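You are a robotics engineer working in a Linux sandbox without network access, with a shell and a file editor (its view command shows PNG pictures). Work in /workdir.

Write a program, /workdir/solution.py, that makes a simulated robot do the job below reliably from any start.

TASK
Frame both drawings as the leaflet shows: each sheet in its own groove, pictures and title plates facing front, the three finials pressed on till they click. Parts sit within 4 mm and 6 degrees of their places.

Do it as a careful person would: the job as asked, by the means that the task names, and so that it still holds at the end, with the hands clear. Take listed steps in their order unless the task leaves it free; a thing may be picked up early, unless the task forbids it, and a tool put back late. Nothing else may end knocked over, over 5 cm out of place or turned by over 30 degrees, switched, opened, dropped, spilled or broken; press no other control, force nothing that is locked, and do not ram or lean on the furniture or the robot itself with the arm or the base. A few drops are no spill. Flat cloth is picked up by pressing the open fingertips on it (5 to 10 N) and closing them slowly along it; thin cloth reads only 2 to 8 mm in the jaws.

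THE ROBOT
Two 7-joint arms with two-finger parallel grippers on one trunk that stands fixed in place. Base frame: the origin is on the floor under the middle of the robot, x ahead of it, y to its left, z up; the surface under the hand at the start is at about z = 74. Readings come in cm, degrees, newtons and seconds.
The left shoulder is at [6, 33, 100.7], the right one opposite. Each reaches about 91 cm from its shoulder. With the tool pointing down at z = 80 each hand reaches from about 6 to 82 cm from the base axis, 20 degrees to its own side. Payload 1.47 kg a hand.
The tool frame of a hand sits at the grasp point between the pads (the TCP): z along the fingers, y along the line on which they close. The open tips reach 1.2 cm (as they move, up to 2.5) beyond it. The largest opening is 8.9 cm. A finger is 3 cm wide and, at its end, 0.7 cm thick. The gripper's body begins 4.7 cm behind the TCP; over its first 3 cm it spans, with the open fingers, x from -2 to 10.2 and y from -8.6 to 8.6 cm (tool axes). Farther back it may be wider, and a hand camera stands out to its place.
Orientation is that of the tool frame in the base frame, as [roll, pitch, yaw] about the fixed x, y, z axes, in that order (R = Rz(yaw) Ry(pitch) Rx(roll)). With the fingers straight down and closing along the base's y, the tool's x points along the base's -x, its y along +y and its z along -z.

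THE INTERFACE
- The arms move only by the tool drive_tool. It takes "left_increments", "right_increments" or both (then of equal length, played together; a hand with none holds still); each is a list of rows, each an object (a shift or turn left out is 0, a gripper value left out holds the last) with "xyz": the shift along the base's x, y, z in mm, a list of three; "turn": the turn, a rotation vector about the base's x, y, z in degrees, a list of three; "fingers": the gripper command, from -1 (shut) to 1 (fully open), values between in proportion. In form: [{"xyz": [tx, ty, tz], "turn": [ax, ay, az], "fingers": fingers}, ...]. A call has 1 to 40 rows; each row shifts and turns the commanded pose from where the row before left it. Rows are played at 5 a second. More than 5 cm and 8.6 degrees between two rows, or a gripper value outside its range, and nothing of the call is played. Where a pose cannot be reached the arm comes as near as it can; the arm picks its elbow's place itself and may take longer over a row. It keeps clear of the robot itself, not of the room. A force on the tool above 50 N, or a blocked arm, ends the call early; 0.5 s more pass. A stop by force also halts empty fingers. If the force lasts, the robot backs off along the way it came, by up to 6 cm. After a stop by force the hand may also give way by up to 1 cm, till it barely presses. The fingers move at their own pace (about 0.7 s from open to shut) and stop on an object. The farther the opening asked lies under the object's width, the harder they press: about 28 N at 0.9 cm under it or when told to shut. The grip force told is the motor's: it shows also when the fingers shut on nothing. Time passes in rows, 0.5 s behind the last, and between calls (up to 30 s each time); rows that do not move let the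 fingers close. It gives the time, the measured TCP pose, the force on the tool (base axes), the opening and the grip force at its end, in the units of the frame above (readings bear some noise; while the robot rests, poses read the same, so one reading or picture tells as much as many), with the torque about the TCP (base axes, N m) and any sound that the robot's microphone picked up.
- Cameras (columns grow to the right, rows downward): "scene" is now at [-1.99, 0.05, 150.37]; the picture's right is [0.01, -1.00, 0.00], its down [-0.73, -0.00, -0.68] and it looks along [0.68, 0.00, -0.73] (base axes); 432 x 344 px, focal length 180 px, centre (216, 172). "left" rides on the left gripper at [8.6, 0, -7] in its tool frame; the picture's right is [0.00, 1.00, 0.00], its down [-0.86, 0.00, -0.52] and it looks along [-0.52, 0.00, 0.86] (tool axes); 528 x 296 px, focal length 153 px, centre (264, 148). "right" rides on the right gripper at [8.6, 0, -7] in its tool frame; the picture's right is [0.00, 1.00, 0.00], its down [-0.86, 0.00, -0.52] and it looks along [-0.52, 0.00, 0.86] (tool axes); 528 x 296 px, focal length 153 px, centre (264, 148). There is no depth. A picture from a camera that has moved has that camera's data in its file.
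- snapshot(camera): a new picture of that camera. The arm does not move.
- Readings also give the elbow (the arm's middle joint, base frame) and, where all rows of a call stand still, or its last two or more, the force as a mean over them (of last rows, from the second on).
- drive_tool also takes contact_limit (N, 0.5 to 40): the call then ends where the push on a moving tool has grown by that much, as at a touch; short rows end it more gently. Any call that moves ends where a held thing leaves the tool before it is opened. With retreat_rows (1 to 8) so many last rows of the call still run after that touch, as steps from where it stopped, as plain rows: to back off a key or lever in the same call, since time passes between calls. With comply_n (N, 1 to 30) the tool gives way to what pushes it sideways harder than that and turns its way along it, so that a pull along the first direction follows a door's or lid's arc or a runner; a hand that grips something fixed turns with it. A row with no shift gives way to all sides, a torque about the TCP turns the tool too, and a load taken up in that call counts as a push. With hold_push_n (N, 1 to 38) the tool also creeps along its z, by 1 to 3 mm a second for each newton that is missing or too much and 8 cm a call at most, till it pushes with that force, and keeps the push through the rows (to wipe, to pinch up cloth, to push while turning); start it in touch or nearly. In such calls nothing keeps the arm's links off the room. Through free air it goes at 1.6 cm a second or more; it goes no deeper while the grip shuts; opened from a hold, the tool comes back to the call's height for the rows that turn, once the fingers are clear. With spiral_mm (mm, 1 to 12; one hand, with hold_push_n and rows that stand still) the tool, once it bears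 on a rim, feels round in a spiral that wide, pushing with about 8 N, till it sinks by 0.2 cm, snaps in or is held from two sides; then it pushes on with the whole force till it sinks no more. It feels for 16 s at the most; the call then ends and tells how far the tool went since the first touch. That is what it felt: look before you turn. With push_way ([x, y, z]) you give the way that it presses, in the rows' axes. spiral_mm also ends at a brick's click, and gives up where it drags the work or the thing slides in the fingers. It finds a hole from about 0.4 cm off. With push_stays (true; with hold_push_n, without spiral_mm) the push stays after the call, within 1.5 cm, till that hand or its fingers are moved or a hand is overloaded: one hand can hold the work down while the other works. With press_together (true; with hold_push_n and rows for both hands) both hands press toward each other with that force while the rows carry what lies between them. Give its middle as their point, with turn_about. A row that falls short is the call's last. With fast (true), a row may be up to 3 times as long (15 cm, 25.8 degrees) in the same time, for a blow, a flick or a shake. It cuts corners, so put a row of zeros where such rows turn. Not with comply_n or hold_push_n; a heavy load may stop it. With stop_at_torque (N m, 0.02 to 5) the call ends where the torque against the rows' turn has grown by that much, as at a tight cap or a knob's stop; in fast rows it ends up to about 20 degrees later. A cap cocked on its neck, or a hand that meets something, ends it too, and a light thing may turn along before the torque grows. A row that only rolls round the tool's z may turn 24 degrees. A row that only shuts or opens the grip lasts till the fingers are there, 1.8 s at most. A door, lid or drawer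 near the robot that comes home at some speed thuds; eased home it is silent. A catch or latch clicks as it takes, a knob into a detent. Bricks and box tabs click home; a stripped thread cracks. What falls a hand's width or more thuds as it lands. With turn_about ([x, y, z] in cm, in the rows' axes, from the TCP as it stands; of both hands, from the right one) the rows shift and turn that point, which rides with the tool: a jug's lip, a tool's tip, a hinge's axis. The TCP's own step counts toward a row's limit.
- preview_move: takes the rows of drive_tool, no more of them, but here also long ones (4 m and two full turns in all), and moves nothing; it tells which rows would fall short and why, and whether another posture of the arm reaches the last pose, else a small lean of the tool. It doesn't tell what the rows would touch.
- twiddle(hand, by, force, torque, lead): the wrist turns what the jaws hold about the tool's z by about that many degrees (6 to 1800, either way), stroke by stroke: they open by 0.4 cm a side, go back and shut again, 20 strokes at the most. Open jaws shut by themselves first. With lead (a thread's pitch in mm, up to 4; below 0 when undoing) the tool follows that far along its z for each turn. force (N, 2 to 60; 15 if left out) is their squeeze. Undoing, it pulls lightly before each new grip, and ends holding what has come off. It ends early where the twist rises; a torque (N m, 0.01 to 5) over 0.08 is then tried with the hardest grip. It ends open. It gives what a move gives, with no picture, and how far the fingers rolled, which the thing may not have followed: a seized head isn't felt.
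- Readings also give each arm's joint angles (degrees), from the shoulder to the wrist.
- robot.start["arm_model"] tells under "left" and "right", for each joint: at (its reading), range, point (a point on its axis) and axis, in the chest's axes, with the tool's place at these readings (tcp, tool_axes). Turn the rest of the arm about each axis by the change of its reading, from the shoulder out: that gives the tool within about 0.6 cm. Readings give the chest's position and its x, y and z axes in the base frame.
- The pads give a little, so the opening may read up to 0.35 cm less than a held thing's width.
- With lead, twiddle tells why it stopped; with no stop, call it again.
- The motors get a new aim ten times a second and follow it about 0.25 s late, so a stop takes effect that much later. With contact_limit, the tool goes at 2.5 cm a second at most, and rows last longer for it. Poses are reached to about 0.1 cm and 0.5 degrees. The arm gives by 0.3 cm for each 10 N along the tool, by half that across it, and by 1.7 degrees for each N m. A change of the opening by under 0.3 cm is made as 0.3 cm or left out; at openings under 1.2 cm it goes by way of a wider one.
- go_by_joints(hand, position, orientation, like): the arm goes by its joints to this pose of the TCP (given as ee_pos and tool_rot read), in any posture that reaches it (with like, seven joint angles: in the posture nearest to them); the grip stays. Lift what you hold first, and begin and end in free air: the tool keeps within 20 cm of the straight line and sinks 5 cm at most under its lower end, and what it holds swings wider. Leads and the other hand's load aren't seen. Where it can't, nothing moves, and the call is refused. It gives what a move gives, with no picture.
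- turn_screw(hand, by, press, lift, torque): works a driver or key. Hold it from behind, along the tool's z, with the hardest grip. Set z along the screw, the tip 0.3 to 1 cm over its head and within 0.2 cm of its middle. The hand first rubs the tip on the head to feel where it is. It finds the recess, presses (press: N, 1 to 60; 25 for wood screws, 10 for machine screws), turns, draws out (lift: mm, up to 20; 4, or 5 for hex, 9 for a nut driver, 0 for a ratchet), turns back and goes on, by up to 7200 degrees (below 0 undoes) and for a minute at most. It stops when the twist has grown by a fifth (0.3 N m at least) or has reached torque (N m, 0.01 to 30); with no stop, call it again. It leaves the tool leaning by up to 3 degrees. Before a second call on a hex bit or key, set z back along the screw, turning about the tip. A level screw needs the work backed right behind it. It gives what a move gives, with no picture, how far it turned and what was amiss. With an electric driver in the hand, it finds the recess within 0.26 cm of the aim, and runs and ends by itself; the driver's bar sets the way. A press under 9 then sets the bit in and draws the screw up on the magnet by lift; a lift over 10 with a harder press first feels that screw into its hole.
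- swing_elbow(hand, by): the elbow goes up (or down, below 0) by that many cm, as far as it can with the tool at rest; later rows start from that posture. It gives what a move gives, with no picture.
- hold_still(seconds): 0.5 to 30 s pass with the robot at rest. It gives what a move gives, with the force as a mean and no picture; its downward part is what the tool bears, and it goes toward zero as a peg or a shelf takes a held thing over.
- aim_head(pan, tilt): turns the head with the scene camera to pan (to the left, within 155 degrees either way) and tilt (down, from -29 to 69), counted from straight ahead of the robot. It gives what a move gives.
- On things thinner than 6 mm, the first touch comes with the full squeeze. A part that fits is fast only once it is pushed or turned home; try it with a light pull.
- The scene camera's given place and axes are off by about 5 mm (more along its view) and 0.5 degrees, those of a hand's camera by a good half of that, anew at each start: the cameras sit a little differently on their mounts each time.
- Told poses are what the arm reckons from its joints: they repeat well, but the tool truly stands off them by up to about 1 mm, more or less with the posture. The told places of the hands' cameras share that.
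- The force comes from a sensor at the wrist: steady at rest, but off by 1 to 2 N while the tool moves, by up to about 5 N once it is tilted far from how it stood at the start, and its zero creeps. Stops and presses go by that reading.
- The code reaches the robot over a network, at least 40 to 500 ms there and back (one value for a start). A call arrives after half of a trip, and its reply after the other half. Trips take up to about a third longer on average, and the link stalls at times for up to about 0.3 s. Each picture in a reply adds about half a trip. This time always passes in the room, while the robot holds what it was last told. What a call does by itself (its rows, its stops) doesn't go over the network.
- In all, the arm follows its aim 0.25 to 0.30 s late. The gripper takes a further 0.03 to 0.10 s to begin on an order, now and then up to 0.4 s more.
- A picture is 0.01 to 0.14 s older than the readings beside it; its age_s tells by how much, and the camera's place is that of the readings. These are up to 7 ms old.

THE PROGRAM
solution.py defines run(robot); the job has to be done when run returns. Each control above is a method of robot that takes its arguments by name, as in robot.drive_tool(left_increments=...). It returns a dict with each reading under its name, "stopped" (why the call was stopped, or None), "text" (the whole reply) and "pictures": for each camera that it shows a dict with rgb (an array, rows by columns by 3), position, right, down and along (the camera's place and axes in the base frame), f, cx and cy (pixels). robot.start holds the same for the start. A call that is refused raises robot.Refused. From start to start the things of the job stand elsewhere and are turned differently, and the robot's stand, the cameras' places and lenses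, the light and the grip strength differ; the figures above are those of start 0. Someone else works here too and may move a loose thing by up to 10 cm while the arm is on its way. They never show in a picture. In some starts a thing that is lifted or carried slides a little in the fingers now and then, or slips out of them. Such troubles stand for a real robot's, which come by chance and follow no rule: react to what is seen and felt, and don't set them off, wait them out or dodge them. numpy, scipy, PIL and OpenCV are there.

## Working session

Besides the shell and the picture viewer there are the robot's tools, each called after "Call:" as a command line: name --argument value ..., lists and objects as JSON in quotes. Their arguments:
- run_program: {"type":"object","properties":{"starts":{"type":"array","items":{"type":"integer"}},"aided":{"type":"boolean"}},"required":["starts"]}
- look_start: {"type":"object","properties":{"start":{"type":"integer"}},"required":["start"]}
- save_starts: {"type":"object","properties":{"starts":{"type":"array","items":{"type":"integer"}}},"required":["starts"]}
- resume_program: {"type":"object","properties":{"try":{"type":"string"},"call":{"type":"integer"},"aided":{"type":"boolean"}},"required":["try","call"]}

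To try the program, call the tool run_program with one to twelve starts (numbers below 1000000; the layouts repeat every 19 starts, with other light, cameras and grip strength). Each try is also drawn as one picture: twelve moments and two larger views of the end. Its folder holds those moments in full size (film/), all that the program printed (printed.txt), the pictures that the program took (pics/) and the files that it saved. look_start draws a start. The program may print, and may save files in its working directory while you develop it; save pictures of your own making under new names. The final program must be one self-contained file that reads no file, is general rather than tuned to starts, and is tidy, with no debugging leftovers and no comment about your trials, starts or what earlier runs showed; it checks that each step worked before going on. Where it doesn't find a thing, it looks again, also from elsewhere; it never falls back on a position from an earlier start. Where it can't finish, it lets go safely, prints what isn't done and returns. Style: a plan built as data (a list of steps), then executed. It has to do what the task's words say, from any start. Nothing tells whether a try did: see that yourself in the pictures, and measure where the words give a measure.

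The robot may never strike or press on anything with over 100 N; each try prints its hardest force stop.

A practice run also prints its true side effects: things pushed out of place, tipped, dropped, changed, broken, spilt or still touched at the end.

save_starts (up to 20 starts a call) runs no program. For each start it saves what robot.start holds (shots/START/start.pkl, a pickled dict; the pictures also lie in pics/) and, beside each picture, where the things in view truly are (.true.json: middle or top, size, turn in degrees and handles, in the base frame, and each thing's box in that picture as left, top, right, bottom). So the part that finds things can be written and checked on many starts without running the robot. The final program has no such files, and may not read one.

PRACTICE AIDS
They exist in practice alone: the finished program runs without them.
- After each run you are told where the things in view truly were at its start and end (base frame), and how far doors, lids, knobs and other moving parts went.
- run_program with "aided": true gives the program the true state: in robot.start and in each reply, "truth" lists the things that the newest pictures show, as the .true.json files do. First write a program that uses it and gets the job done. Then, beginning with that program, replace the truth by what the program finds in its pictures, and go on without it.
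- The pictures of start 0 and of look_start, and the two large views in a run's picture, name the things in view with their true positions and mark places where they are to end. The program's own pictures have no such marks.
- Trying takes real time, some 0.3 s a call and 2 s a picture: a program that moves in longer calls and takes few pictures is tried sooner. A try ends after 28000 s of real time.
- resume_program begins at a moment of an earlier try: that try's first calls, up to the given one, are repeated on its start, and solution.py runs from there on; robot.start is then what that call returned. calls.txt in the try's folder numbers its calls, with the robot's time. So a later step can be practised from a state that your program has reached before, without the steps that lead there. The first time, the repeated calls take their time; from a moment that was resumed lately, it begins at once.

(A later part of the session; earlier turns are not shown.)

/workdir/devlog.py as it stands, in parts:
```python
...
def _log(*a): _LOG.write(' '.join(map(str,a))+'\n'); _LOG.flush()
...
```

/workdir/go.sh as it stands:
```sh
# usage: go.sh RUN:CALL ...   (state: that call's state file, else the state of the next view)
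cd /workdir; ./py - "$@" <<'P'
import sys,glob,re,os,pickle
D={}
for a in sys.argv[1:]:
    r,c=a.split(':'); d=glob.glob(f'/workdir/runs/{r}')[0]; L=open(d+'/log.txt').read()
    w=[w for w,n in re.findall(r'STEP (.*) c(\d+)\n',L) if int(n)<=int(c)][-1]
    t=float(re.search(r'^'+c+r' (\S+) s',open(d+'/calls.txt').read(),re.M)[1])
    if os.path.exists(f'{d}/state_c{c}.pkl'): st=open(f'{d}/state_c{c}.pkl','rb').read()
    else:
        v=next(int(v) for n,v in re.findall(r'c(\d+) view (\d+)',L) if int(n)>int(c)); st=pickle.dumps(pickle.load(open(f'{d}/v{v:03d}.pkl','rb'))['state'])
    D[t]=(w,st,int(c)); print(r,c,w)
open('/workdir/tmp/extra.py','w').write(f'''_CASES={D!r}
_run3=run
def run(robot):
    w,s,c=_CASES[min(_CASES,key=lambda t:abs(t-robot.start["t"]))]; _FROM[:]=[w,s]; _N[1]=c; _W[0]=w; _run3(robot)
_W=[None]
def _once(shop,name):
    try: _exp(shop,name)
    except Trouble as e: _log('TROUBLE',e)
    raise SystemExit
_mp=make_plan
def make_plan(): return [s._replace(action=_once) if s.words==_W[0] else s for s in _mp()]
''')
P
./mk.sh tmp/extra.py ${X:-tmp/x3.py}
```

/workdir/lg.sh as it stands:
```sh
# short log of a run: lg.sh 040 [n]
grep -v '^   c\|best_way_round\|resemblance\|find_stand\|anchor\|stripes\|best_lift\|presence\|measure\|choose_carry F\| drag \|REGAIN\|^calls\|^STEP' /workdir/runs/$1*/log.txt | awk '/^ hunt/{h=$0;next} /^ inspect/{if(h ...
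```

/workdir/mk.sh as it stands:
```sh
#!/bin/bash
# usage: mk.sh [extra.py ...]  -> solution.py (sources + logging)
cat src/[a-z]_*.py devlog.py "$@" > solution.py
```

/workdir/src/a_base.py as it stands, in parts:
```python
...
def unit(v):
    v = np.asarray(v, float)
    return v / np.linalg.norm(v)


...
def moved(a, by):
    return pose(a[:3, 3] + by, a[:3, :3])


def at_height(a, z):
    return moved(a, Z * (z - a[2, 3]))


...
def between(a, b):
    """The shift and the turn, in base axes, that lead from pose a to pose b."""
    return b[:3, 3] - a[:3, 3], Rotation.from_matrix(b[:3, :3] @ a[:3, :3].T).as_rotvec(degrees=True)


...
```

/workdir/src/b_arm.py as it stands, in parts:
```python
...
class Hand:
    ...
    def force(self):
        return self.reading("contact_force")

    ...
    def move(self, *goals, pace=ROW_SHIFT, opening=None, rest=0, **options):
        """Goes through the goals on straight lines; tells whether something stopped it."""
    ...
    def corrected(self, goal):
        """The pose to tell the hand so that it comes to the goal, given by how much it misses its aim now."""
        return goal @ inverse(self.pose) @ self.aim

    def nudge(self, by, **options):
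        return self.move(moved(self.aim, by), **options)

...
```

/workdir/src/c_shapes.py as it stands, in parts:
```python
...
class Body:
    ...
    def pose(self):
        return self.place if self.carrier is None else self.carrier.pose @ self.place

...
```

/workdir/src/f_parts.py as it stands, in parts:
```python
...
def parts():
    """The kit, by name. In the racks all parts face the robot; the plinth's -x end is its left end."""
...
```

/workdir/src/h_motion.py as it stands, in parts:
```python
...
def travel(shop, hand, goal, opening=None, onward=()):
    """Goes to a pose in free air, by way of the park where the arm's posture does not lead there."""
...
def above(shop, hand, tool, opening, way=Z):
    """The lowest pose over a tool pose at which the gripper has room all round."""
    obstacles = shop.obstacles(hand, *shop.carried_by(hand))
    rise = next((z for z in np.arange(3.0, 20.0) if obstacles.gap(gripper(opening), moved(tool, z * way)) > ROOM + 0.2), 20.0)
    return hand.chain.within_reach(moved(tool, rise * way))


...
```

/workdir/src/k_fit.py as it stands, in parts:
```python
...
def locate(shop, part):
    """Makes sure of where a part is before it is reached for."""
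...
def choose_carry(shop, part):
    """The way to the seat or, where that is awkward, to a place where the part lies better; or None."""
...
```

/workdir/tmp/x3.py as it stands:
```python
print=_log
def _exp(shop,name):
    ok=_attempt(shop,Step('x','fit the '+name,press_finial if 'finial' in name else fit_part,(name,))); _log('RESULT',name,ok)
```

```bash
cd /workdir && ./lg.sh 059 30; grep -A12 -m2 'best_slide' runs/059*/log.txt | cut -c1-140 | head -40
```

```text
 inspect True err [0.15 0.08 0.09] yaw 0.4 tilt 21
 best_slide right cost 13 press op 0.0 lean 0 by [ 4.9 -0.32 0. ]
 hunt 0.68 [ 65.08 -35.01 81.27] up [-0. 0.05 1. ]
 inspect True err [-0.16 0.07 0.09] yaw 0.2 tilt 3
 choose_carry right cost 2.2 hold 0 w 0.3 cam 89 lean 0 -> 98 0 False
fit the right backing: the right hand lost what it held
 hunt 0.93 [ 72.58 -34.68 76.02] up [ 0. 1. -0.]
 inspect True err [0.09 0.03 0.11] yaw 0.6 tilt 90
 best_slide right cost 34 push op 6.0 lean 0 by [ -0.1 -14. 0. ]
 hunt 0.92 [ 72.67 -47.15 74.19] up [-0. 1. 0.]
 inspect True err [0.17 0.05 0.09] yaw 0.4 tilt 90
 best_slide right cost 84 press op 8.9 lean 25 by [-33.76 18.42 0. ]
 inspect True err [0.16 0. 0.09] yaw 0.3 tilt 90
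 choose_carry left cost 9.0 hold 0 w 0.3 cam -91 lean 20 -> 98 0 False LIFT op 4.0
fit the right backing: the could not be raised
 PREVIEW c266 n25 left hand would fall short: row 23, 24 (row 23: the arm would meet the robot's body; short by 0.9 cm and 2.0 deg
 hunt 0.90 [ 41.37 -28.46 74.19] up [-0. 1. 0.]
 inspect True err [0.07 0.04 0.09] yaw -0.0 tilt 90
 choose_carry left cost 19.5 hold 0 w 0.3 cam 89 lean 20 -> -82 0 False LIFT op 4.0
fit the right backing: the could not be raised
 inspect True err [0.17 0.02 0.16] yaw -0.0 tilt 90
 choose_carry left cost 23.7 hold 0 w 0.3 cam -91 lean 20 -> 98 0 False LIFT op 4.0
 PREVIEW c308 n26 left hand would fall short: row 24, 25 (row 24: the arm would meet the robot's body; short by 0.8 cm and 2.0 deg
 insert height 0.14
 seated share 0.74 len 26 off [-0. 0.01 0.09] 0.2
RESULT True
 best_slide right cost 13 press op 0.0 lean 0 by [ 4.9  -0.32  0.  ] [0.5s]
   c184 t311.7 drive r n19 [60.24, -34.97, 93.85] F [0.0, -0.1, -0.2] op 0.0  
   c185 t315.0 drive r n17 [60.08, -34.91, 90.64] F [-0.2, 0.1, 0.1] op 0.0 stopped in row 13 (right hand): the force on  
   c186 t319.1 drive r n16 [65.42, -35.3, 90.34] F [-1.8, -0.2, 4.0] op 0.0  
   c187 t320.0 drive r n1 [65.35, -35.29, 91.58] F [-0.2, 0.0, -0.4] op 0.0  
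   c188 t321.0 drive r n1 [65.34, -35.28, 94.53] F [0.1, 0.0, -0.7] op 0.0  
 drag [ 67.35 -35.34  81.89] 176 [0.6s]
   c190 t323.5 drive r n4 [67.28, -38.09, 93.43] F [0.0, 0.1, -0.2] op 8.88  
   c191 view 3 right
   c193 t333.0 drive r n39 [62.32, -32.59, 92.31] F [-0.1, 0.0, 0.4] op 8.88  
   c194 view 4 right
 best_way_round right backing 0.54 [ 67.07 -35.37  81.55] up [0.04 0.24 0.97] [0.1s]
 best_way_round right backing 0.68 [ 65.13 -35.04  81.29] up [-0.    0.04  1.  ] [0.2s]
--
 best_slide right cost 34 push op 6.0 lean 0 by [ -0.1 -14.    0. ] [7.3s]
   c229 t415.9 drive r n19 [72.71, -27.08, 81.16] F [0.1, 0.0, -0.5] op 5.96  
   c230 t419.1 drive r n12 [72.65, -27.07, 77.93] F [-0.1, -0.2, 0.5] op 5.96 stopped in row 12 (right hand): the force on  
   c231 t420.3 drive r n2 [72.62, -27.09, 78.07] F [0.0, 0.0, -0.3] op 5.96  
   c232 t426.9 drive r n29 [72.64, -41.34, 77.98] F [0.1, -0.1, -0.2] op 5.96  
   c233 t428.0 drive r n1 [72.67, -41.31, 79.58] F [0.1, -0.3, -0.2] op 5.96  
   c234 t429.8 drive r n1 [72.62, -41.28, 82.47] F [0.2, 0.0, -0.2] op 5.96  
 drag [ 72.48 -48.77  76.01] -0 [7.4s]
   c236 t433.3 drive r n6 [72.7, -51.35, 87.83] F [0.1, 0.0, -0.3] op 8.88  
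   c237 view 14 right
   c239 t441.8 drive r n33 [71.49, -46.26, 87.84] F [0.1, 0.0, -0.2] op 8.88  
   c240 view 15 right
 best_way_round right backing 0.57 [ 72.17 -47.78  75.5 ] up [ 0.08 -1.   -0.  ] [0.1s]
```

```bash
cd /workdir && grep -A11 -m2 'LIFT' runs/059*/log.txt | cut -c1-170; grep -B3 -A8 'LIFT' runs/059*/log.txt | tail -9 | cut -c1-150; grep -n 'pry True' runs/0[345]*/log.txt | grep -v 059 | wc -l;  grep -c 'could not be raised' runs/0[345]*/log.txt runs/0[345]*/printed.txt | grep -v ':0'
```

```text
 choose_carry left cost 9.0 hold 0 w 0.3 cam -91 lean 20 -> 98 0 False LIFT op 4.0 [0.2s]
   c256 t525.2 drive r n10 [33.86, -42.06, 109.72] F [0.2, -0.2, -0.3] op 8.88  
   c258 t532.1 drive l n27 [27.94, -28.09, 79.14] F [0.1, -0.3, -0.1] op 3.99  
   c259 t533.3 drive l n2 [27.93, -28.09, 79.16] F [0.4, -0.4, -0.1] op 3.99  
   c260 t537.1 drive l n16 [28.02, -28.33, 76.48] F [0.3, -0.1, 0.9] op 3.99 stopped in row 15 (left hand): the force on t 
   c261 t540.1 drive l n11 [32.22, -28.29, 76.62] F [-1.0, -0.9, 2.6] op 3.99  
   c262 t548.6 drive l n36 [42.71, -28.48, 88.26] F [-0.2, -0.2, -0.2] op 3.99  
   c263 t550.3 drive l n4 [43.62, -28.46, 87.58] F [-0.6, -0.4, 0.4] op 3.99  
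   c264 t551.7 drive l n1 [43.7, -28.43, 87.51] F [-0.1, -0.3, 0.0] op 0.0  
   c265 t553.5 drive l n5 [43.67, -28.5, 90.59] F [-0.5, -0.4, -0.1] op 3.99  
fit the right backing: the right backing could not be raised
 REGAIN
--
 choose_carry left cost 19.5 hold 0 w 0.3 cam 89 lean 20 -> -82 0 False LIFT op 4.0 [0.2s]
   c277 t581.4 drive r n10 [34.15, -41.99, 109.95] F [0.2, -0.1, -0.4] op 8.88  
   c279 t587.0 drive l n23 [30.44, -28.08, 78.92] F [0.0, -0.6, -0.2] op 3.99  
   c280 t588.2 drive l n2 [30.46, -28.07, 78.95] F [-0.1, -0.5, -0.3] op 3.99  
   c281 t591.9 drive l n15 [30.48, -28.19, 76.51] F [0.0, -0.6, 0.5] op 3.99 stopped in row 15 (left hand): the force on t 
   c282 t593.7 drive l n5 [32.21, -28.48, 76.69] F [-1.1, -0.9, 2.7] op 3.99  
   c283 t602.1 drive l n36 [42.64, -28.58, 88.22] F [0.1, -0.1, -0.4] op 3.99  
   c284 t603.7 drive l n4 [43.6, -28.54, 87.47] F [-0.3, -0.6, 0.1] op 3.99  
   c285 t605.1 drive l n1 [43.65, -28.52, 87.55] F [0.0, -0.6, -0.3] op 0.0  
   c286 t606.9 drive l n5 [43.66, -28.51, 90.52] F [0.1, -0.5, 0.0] op 3.99  
fit the right backing: the right backing could not be raised
 REGAIN
 choose_carry left cost 23.7 hold 0 w 0.3 cam -91 lean 20 -> 98 0 False LIFT op 4.0 [0.2s]
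   c298 t633.5 drive r n10 [33.92, -41.98, 110.05] F [0.2, -0.1, -0.2] op 8.88  
   c300 t640.2 drive l n27 [30.41, -28.33, 79.04] F [0.1, -0.5, -0.5] op 3.99  
   c301 t641.4 drive l n2 [30.41, -28.32, 79.03] F [-0.3, -0.4, -0.4] op 3.99  
   c302 t645.3 drive l n16 [30.5, -28.38, 76.49] F [0.1, -0.7, 0.1] op 3.99 stopped in row 16 (left hand): the force on t 
   c303 t647.1 drive l n5 [32.1, -28.29, 76.49] F [-2.5, -0.6, 0.6] op 3.99  
   c304 t655.6 drive l n36 [42.7, -28.44, 88.3] F [-0.2, -0.6, -0.3] op 3.99  
   c305 t657.1 drive l n4 [43.58, -28.41, 87.52] F [-0.3, -0.5, -0.2] op 3.99  
   c306 t658.5 drive l n1 [43.51, -28.41, 87.52] F [-2.1, -0.8, 0.0] op 0.32  
378
runs/033_start26/log.txt:1
runs/041_start50/log.txt:1
runs/044_start48/log.txt:1
runs/045_start47/log.txt:3
runs/059_start75/log.txt:2
runs/039_start49/printed.txt:1
runs/039_start53/printed.txt:1
runs/039_start58/printed.txt:1
runs/050_start65/printed.txt:1
```

```bash
cd /workdir && cat > t/r7.py <<'E'
import re,glob,numpy as np
np.set_printoptions(precision=2,suppress=True,linewidth=200)
for d in sorted(glob.glob('/workdir/runs/0[3-9]*')):
    try: L=[l for l in open(d+'/log.txt').read().split('\n') if re.match(r'   c\d+ t',l)]
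    except: continue
    P=[re.match(r'   c(\d+) t\S+ (\w+) (\w) n(\d+) (\[.*?\]) F (\[.*?\]) op (\S+) (.*)',l) for l in L]
    P=[(int(m[1]),m[3],int(m[4]),np.array(eval(m[5])),np.array(eval(m[6])),float(m[7]),m[8]) for m in P if m]
    for i,p in enumerate(P):
        if 30<=p[2]<=40 and abs(p[5]-4)<0.1 and i>2 and abs(P[i-1][3][2]-76.55)<0.4 and p[3][2]>84:
            t,a=P[i-2],P[i-1]; u=(p[3]-a[3])*(1,1,0); u/=np.linalg.norm(u)
            ok=any(abs(q[5]-0.3)<0.18 for q in P[i+1:i+3])
            print(d[-11:],p[0],p[1],'OK ' if ok else 'BAD',f'touch z {t[3][2]:.2f} Fz {t[4][2]:.1f} {"stop" if t[6].strip() else "    "} then z {a[3][2]:.2f} Fpush {-(a[4]@u):.1f} Fz {a[4][2]:.1f} n{a[2]} {"stop" if a[6].strip() else ""} at',a[3][:2].round(),u[:2].round())
E
python3 t/r7.py
```

```text
035_start26 165 r OK  touch z 76.47 Fz 0.6 stop then z 76.46 Fpush 2.6 Fz 0.2 n6  at [32. 24.] [1. 0.]
039_start47 675 l OK  touch z 76.42 Fz 0.5 stop then z 76.42 Fpush 1.9 Fz 0.1 n14  at [ 37. -28.] [ 1. -0.]
039_start47 710 r OK  touch z 76.41 Fz 0.2 stop then z 76.42 Fpush 1.9 Fz -0.2 n13  at [37. 26.] [ 1. -0.]
039_start51 557 l OK  touch z 76.45 Fz 0.4 stop then z 76.41 Fpush 3.8 Fz 1.9 n12  at [ 32. -28.] [ 1. -0.]
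039_start51 595 l OK  touch z 76.45 Fz 0.2 stop then z 76.45 Fpush 2.0 Fz -0.3 n12  at [ 32. -25.] [ 1. -0.]
039_start51 661 r OK  touch z 76.39 Fz 0.9 stop then z 76.40 Fpush 2.2 Fz 0.0 n16  at [32. 28.] [ 1. -0.]
039_start53 652 r OK  touch z 76.40 Fz 1.5 stop then z 76.36 Fpush 1.8 Fz 1.1 n6  at [ 55. -62.] [-0.  1.]
039_start58 175 r BAD touch z 76.46 Fz 0.6 stop then z 76.57 Fpush 1.2 Fz 1.8 n14  at [66. -9.] [-0. -1.]
039_start58 189 r OK  touch z 76.45 Fz 0.3 stop then z 76.47 Fpush 1.9 Fz -0.6 n5  at [66. -9.] [ 0. -1.]
039_start58 256 r OK  touch z 76.45 Fz 0.3 stop then z 76.55 Fpush 1.6 Fz -0.6 n11  at [69. -9.] [ 0. -1.]
041_start50 251 r OK  touch z 76.40 Fz 0.5 stop then z 76.46 Fpush 1.4 Fz -0.2 n5  at [ 55. -63.] [-0.  1.]
043_start53 327 r OK  touch z 76.37 Fz 1.2 stop then z 76.42 Fpush 1.7 Fz 0.6 n10  at [ 67. -62.] [-0.  1.]
044_start48 180 l BAD touch z 76.45 Fz 0.1 stop then z 76.64 Fpush 0.8 Fz 2.0 n10  at [ 37. -27.] [1. 0.]
044_start48 196 l OK  touch z 76.45 Fz -0.2 stop then z 76.46 Fpush 1.6 Fz -0.2 n5  at [ 37. -27.] [ 1. -0.]
045_start47 358 r BAD touch z 76.41 Fz 0.9 stop then z 76.47 Fpush 1.1 Fz 2.4 n12  at [64. -0.] [0. 1.]
045_start47 372 l BAD touch z 76.41 Fz 0.7 stop then z 76.53 Fpush 1.2 Fz 2.5 n10  at [64. -0.] [0. 1.]
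045_start47 388 r BAD touch z 76.42 Fz 0.4 stop then z 76.56 Fpush 0.1 Fz 3.4 n7  at [64.  0.] [0. 1.]
046_start49 283 l OK  touch z 76.36 Fz 1.1 stop then z 76.41 Fpush 2.2 Fz 0.6 n12  at [68.  4.] [0. 1.]
049_start57 328 l OK  touch z 76.37 Fz 0.6 stop then z 76.39 Fpush 2.4 Fz 0.0 n13  at [ 37. -20.] [1. 0.]
050_start65 416 r BAD touch z 76.50 Fz 0.7 stop then z 76.70 Fpush 1.9 Fz 2.7 n9  at [42. 16.] [ 1. -0.]
050_start65 433 r OK  touch z 76.50 Fz 0.7 stop then z 76.50 Fpush 3.0 Fz 0.6 n5  at [42. 16.] [ 1. -0.]
059_start75 262 l BAD touch z 76.48 Fz 0.9 stop then z 76.62 Fpush 1.0 Fz 2.6 n11  at [ 32. -28.] [ 1. -0.]
059_start75 283 l BAD touch z 76.51 Fz 0.5 stop then z 76.69 Fpush 1.1 Fz 2.7 n5  at [ 32. -28.] [ 1. -0.]
059_start75 304 l OK  touch z 76.49 Fz 0.1 stop then z 76.49 Fpush 2.5 Fz 0.6 n5  at [ 32. -28.] [ 1. -0.]
```

```bash
cd /workdir && cat > tmp/x4.py <<'E'
print=_log
def _exp(shop,name):
    part=shop.parts[name]; locate(shop,part); carry=choose_carry(shop,part); hand,lift,path=carry.hand,carry.lift,carry.lift.path
    travel(shop, hand, above(shop, hand, moved(path[0], -3 * Z), lift.opening), lift.opening, path[1::8] + path[-1:])
    u=unit(between(path[1],path[2])[0])
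    for k,dz in enumerate((0,0,0.08,-0.1,0.14,0.0,0.08,-0.1,0.14)):
        p1=path[1] if k==0 else moved(path[2],-1.5*u)
        hand.move(moved(p1,2.5*Z),rest=1)
        hand.move(hand.corrected(moved(p1, -0.6 * Z)), pace=0.2, contact_limit=1.5)
        z=hand.pose[2,3]; o=[f'dz {dz} touch {z:.2f} F {hand.force[2]:.1f} aim {hand.aim[2,3]:.2f}']
        if dz: hand.nudge(dz*Z,rest=1); o.append(f'-> {hand.pose[2,3]:.2f} F {hand.force[2]:.1f}')
        base=hand.corrected(at_height(path[2],hand.pose[2,3]))
        for s in (-1.0,-0.4,-0.1,0.15,0.35,0.5):
            hand.move(moved(base,s*u),pace=0.4); o.append(f'| {s}: z{hand.pose[2,3]-z:+.2f} P{-hand.force@u:.1f} Fz{hand.force[2]:.1f}')
        _log('EXP',*o)
        hand.move(moved(hand.aim,-1.5*u+0.5*Z))
E
grep -n 'c25[0-5] ' runs/059_start75/log.txt | cut -c1-100;  X=tmp/x4.py ./go.sh 059_start75:252
```

```text
111:   c250 t516.4 drive r n23 [41.55, -23.82, 84.61] F [0.1, -0.5, 0.3] op 8.88  
112:   c251 view 16 right
113:   c253 t521.2 drive r n15 [42.88, -31.2, 89.15] F [0.0, -0.1, -0.2] op 8.88  
114:   c254 view 17 right
059_start75 252 fit the right backing
```

Call:
resume_program --try "059_start75" --call 252

```text
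start 75: the program ran to its end; ended at 564 s after 14 calls; force stops 0; side effects: fr back1 is still touched; picture: runs/060_start75/film.png
truly, at the start (base frame, cm): frame plinth middle [60.9, 2.1, 75.2], turned -62.0 degrees; end post middle [64.0, 29.0, 82.9], turned -90.0 degrees; middle post middle [55.5, 47.7, 82.6], turned 56.0 degrees; end post middle [63.9, -25.0, 82.9], turned 89.0 degrees; glazing pane middle [60.5, 39.0, 81.1], turned -90.0 degrees; window mount middle [55.8, 39.0, 81.2], turned -90.0 degrees; pot study middle [51.5, 39.0, 81.1], turned -90.0 degrees; backing board middle [65.0, 39.0, 81.1], turned -90.0 degrees; gold title plate middle [51.5, 29.0, 76.4], turned -90.0 degrees; glazing pane middle [60.2, -35.0, 81.1], turned -91.0 degrees; window mount middle [55.6, -34.9, 81.2], turned -91.0 degrees; leaf study middle [51.2, -34.8, 81.1], turned -91.0 degrees; backing board middle [64.7, -35.1, 81.1], turned -91.0 degrees; silver title plate middle [51.4, -24.8, 76.4], turned -91.0 degrees; top rail middle [62.0, -19.1, 77.2], turned -1.0 degrees; finial middle [58.9, 27.6, 76.7], turned 29.0 degrees
truly, at the end (base frame, cm): frame plinth middle [52.1, 1.7, 75.2], turned -82.0 degrees; end post middle [51.9, 14.0, 83.5], turned -81.0 degrees; middle post middle [53.5, 1.9, 83.5], turned -83.0 degrees; end post middle [55.1, -10.2, 83.5], turned 98.0 degrees; glazing pane middle [60.5, 39.0, 81.1], turned -90.0 degrees; window mount middle [55.8, 39.0, 81.2], turned -90.0 degrees; pot study middle [51.5, 39.0, 81.1], turned -90.0 degrees; backing board middle [53.7, 8.0, 83.2], turned -82.0 degrees; gold title plate middle [51.5, 29.0, 76.4], turned -90.0 degrees; window mount middle [55.9, -34.9, 81.2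], turned -91.0 degrees; leaf study middle [51.2, -34.8, 81.1], turned -91.0 degrees; backing board middle [23.1, 4.0, 74.1], turned -125.0 degrees; top rail middle [62.0, -19.1, 77.2], turned -1.0 degrees; finial middle [58.9, 27.6, 76.7], turned 29.0 degrees; finial middle [57.0, 23.2, 77.3], turned -90.0 degrees; right frame board middle [61.8, -29.0, 75.3], turned -91.0 degrees
```

```bash
cd /workdir && cut -c1-150 runs/060*/log.txt | head -24; X=tmp/x4.py ./go.sh 059_start75:253
```

```text
STEP fit the right backing c252
   c254 t521.8 drive r n15 [40.24, -16.57, 79.84] F [0.3, -0.7, 0.8] op 8.88  
   c256 t531.1 drive r n30 [40.07, -26.52, 85.95] F [0.0, -0.7, 0.7] op 8.88  
   c257 view 1 right
   c259 t541.0 drive r n39 [43.72, -28.72, 89.18] F [0.2, -0.2, 0.0] op 8.88  
   c260 view 2 right
 best_way_round right backing 0.05 [ 39.45 -28.79  74.15] up [-0. -1.  0.] [0.2s]
 best_way_round right backing 0.51 [ 34.12 -11.09  82.63] up [ 0.23 -0.74 -0.63] [0.0s]
 hunt right backing 0.51 [ 34.12 -11.09  82.63] up [ 0.23 -0.74 -0.63] [4.2s]
   c262 t551.0 drive r n19 [31.39, -6.12, 93.03] F [0.2, -0.3, 0.6] op 8.88  
   c263 view 3 right
 best_way_round right backing 0.14 [ 34.12 -11.42  82.86] up [-0.24 -0.73  0.64] [0.1s]
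 best_way_round right backing 0.34 [25.1   0.46 76.84] up [-0.03  1.   -0.05] [0.1s]
 hunt right backing 0.34 [25.1   0.46 76.84] up [-0.03  1.   -0.05] [5.8s]
   c265 t563.6 drive r n26 [37.18, -16.01, 93.05] F [0.0, 0.4, -0.7] op 8.88  
   c266 view 4 right
 best_way_round right backing 0.11 [ 34.1  -11.39  82.84] up [-0.24 -0.73  0.64] [0.2s]
 best_way_round right backing 0.65 [23.25  3.92 74.19] up [0. 1. 0.] [0.1s]
 hunt right backing 0.65 [23.25  3.92 74.19] up [0. 1. 0.] [7.3s]
 inspect right backing True  [21.8s]
 best_lift [23.25  3.92 74.19] inf  [0.0s]
 choose_carry False [0.3s]
t recent call last):
  File "solution.py", line 2598, in run
059_start75 253 fit the right backing
```

Call:
resume_program --try "059_start75" --call 253

```text
start 75: the program ran to its end; ended at 613 s after 36 calls; force stops 0; side effects: fr back1 is still touched; picture: runs/061_start75/film.png
truly, at the start (base frame, cm): frame plinth middle [60.9, 2.1, 75.2], turned -62.0 degrees; end post middle [64.0, 29.0, 82.9], turned -90.0 degrees; middle post middle [55.5, 47.7, 82.6], turned 56.0 degrees; end post middle [63.9, -25.0, 82.9], turned 89.0 degrees; glazing pane middle [60.5, 39.0, 81.1], turned -90.0 degrees; window mount middle [55.8, 39.0, 81.2], turned -90.0 degrees; pot study middle [51.5, 39.0, 81.1], turned -90.0 degrees; backing board middle [65.0, 39.0, 81.1], turned -90.0 degrees; gold title plate middle [51.5, 29.0, 76.4], turned -90.0 degrees; glazing pane middle [60.2, -35.0, 81.1], turned -91.0 degrees; window mount middle [55.6, -34.9, 81.2], turned -91.0 degrees; leaf study middle [51.2, -34.8, 81.1], turned -91.0 degrees; backing board middle [64.7, -35.1, 81.1], turned -91.0 degrees; silver title plate middle [51.4, -24.8, 76.4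], turned -91.0 degrees; top rail middle [62.0, -19.1, 77.2], turned -1.0 degrees; finial middle [58.9, 27.6, 76.7], turned 29.0 degrees
truly, at the end (base frame, cm): frame plinth middle [52.1, 1.7, 75.2], turned -82.0 degrees; end post middle [51.9, 14.0, 83.5], turned -81.0 degrees; middle post middle [53.5, 1.9, 83.5], turned -83.0 degrees; end post middle [55.1, -10.2, 83.5], turned 98.0 degrees; glazing pane middle [60.5, 39.0, 81.1], turned -90.0 degrees; window mount middle [55.8, 39.0, 81.2], turned -90.0 degrees; backing board middle [53.7, 8.0, 83.2], turned -82.0 degrees; gold title plate middle [51.5, 29.0, 76.4], turned -90.0 degrees; glazing pane middle [59.9, -35.0, 81.1], turned -91.0 degrees; window mount middle [55.9, -34.9, 81.2], turned -91.0 degrees; leaf study middle [51.2, -34.8, 81.1], turned -91.0 degrees; backing board middle [23.2, 4.0, 74.1], turned -125.0 degrees; silver title plate middle [51.4, -24.8, 76.4], turned -91.0 degrees; top rail middle [62.0, -19.1, 77.2], turned -1.0 degrees; finial middle [58.9, 27.6, 76.7], turned 29.0 degrees; finial middle [57.0, 23.2, 77.3], turned -90.0 degrees
```

```bash
cd /workdir && grep 'EXP\|choose\|Error\|TROUBLE' runs/061*/log.txt | cut -c1-260
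```

```text
 choose_carry False [0.3s]
    part=shop.parts[name]; locate(shop,part); carry=choose_carry(shop,part); hand,lift,path=carry.hand,carry.lift,carry.lift.path
AttributeError: 'NoneType' object has no attribute 'hand'
    part=shop.parts[name]; locate(shop,part); carry=choose_carry(shop,part); hand,lift,path=carry.hand,carry.lift,carry.lift.path
AttributeError: 'NoneType' object has no attribute 'hand'
```

```bash
cd /workdir && cut -c1-130 runs/061*/log.txt | head -6; sed -n '240,256p' runs/059_start75/calls.txt | cut -c1-150; grep 'c24[0-9] ' runs/059_start75/log.txt | cut -c1-110; ls runs/061_start75/film | head -3; ls runs/061_start75
```

```text
STEP fit the right backing c253
   c255 t525.2 drive r n15 [41.53, -23.92, 84.37] F [0.1, -0.6, 0.3] op 8.88  
   c256 view 1 right
   c258 t530.0 drive r n15 [42.89, -31.19, 88.96] F [0.1, 0.0, -0.2] op 8.88  
   c259 view 2 right
 best_way_round right backing 0.05 [ 39.39 -28.4   74.15] up [ 0. -1. -0.] [0.2s]
240 442.0 s snapshot
241 472.3 s preview_move
242 479.7 s drive_tool
243 482.9 s drive_tool
244 491.8 s drive_tool
245 500.5 s drive_tool
246 508.5 s drive_tool
247 509.4 s drive_tool
248 510.4 s drive_tool
249 511.0 s preview_move
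250 516.4 s drive_tool
251 516.6 s snapshot
252 517.4 s preview_move
253 521.2 s drive_tool
254 521.4 s snapshot
255 522.4 s preview_move
256 525.2 s drive_tool
   c240 view 15 right
   c242 t479.7 drive r n33 [72.99, -48.99, 79.12] F [-0.1, 0.6, -0.9] op 8.88  
   c243 t482.9 drive r n17 [72.76, -49.14, 76.17] F [0.1, 0.7, -0.5] op 8.88 stopped in row 12 (right hand): t
   c244 t491.8 drive r n40 [55.59, -50.46, 76.0] F [2.3, 1.0, 5.0] op 8.97  
   c245 t500.5 drive r n40 [38.34, -48.23, 75.99] F [-0.5, -2.3, 5.5] op 8.97  
   c246 t508.5 drive r n36 [39.07, -30.24, 76.01] F [0.0, -1.6, 4.2] op 8.93  
   c247 t509.4 drive r n1 [38.91, -30.1, 77.25] F [-0.2, 1.0, -1.1] op 8.88  
   c248 t510.4 drive r n1 [38.85, -30.1, 80.28] F [-0.2, 0.7, -1.1] op 8.88  
00_517s.png
01_517s.png
02_547s.png
calls.txt
film
film.png
log.txt
pics
printed.txt
solution.py
start.pkl
state_c253.pkl
v001.pkl
v002.pkl
v003.pkl
v004.pkl
v005.pkl
v006.pkl
v007.pkl
v008.pkl
v009.pkl
v010.pkl
v011.pkl
```

View /workdir/runs/061_start75/film.png

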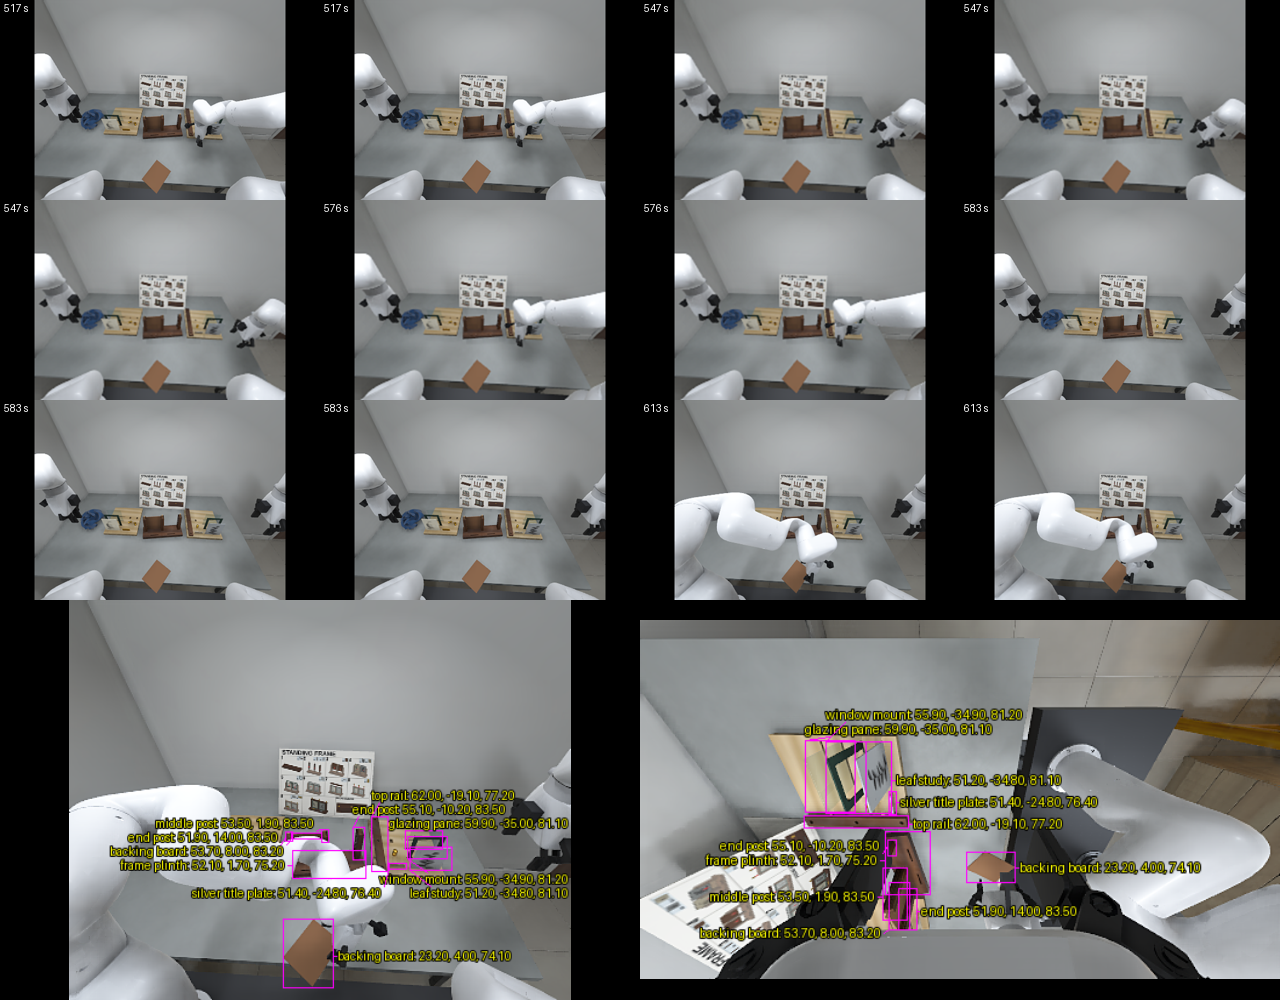

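```bash
cd /workdir; ls; wc -l src/*.py; cat mk.sh go.sh lg.sh; ls runs | tail -30
```

```text
cases.py
dev0.py
devlog.py
dv.py
ed.py
geo.py
go.sh
kin.py
lg.sh
lib0.py
mk.sh
mont.py
old
pics
py
res.py
runs
shots
solution.py
src
start0
sumlog.py
t
tmp
tools.py
   124 src/a_base.py
   206 src/b_arm.py
   234 src/c_shapes.py
   251 src/d_sight.py
   107 src/e_hunt.py
   148 src/f_parts.py
    79 src/g_shop.py
   186 src/h_motion.py
   360 src/i_find.py
   149 src/j_plinth.py
   336 src/k_fit.py
   251 src/l_sheets.py
    78 src/z_plan.py
  2509 total
#!/bin/bash
# usage: mk.sh [extra.py ...]  -> solution.py (sources + logging)
cat src/[a-z]_*.py devlog.py "$@" > solution.py
# usage: go.sh RUN:CALL ...   (state: that call's state file, else the state of the next view)
cd /workdir; ./py - "$@" <<'P'
import sys,glob,re,os,pickle
D={}
for a in sys.argv[1:]:
    r,c=a.split(':'); d=glob.glob(f'/workdir/runs/{r}')[0]; L=open(d+'/log.txt').read()
    w=[w for w,n in re.findall(r'STEP (.*) c(\d+)\n',L) if int(n)<=int(c)][-1]
    t=float(re.search(r'^'+c+r' (\S+) s',open(d+'/calls.txt').read(),re.M)[1])
    if os.path.exists(f'{d}/state_c{c}.pkl'): st=open(f'{d}/state_c{c}.pkl','rb').read()
    else:
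        v=next(int(v) for n,v in re.findall(r'c(\d+) view (\d+)',L) if int(n)>int(c)); st=pickle.dumps(pickle.load(open(f'{d}/v{v:03d}.pkl','rb'))['state'])
    D[t]=(w,st,int(c)); print(r,c,w)
open('/workdir/tmp/extra.py','w').write(f'''_CASES={D!r}
_run3=run
def run(robot):
    w,s,c=_CASES[min(_CASES,key=lambda t:abs(t-robot.start["t"]))]; _FROM[:]=[w,s]; _N[1]=c; _W[0]=w; _run3(robot)
_W=[None]
def _once(shop,name):
    try: _exp(shop,name)
    except Trouble as e: _log('TROUBLE',e)
    raise SystemExit
_mp=make_plan
def make_plan(): return [s._replace(action=_once) if s.words==_W[0] else s for s in _mp()]
''')
P
./mk.sh tmp/extra.py ${X:-tmp/x3.py}
# short log of a run: lg.sh 040 [n]
grep -v '^   c\|best_way_round\|resemblance\|find_stand\|anchor\|stripes\|best_lift\|presence\|measure\|choose_carry F\| drag \|REGAIN\|^calls\|^STEP' /workdir/runs/$1*/log.txt | awk '/^ hunt/{h=$0;next} /^ inspect/{if(h)print h; h=""} {print}' | sed 's/ \[[0-9.]*s\]//; s/  */ /g; s/\(left\|right\) \(drawing\|backing\|mount\|pane\|title plate\|finial\) //' | cut -c1-130 | head -${2:-40}
050_start63
050_start64
050_start65
050_start66
050_start67
050_start68
050_start69
050_start70
051_start59
052_start64
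053_start64
054_start70
055_start71
055_start72
055_start73
055_start74
055_start75
055_start76
055_start77
055_start78
055_start79
055_start80
055_start81
055_start82
056_start75
057_start80
058_start76
059_start75
060_start75
061_start75
```

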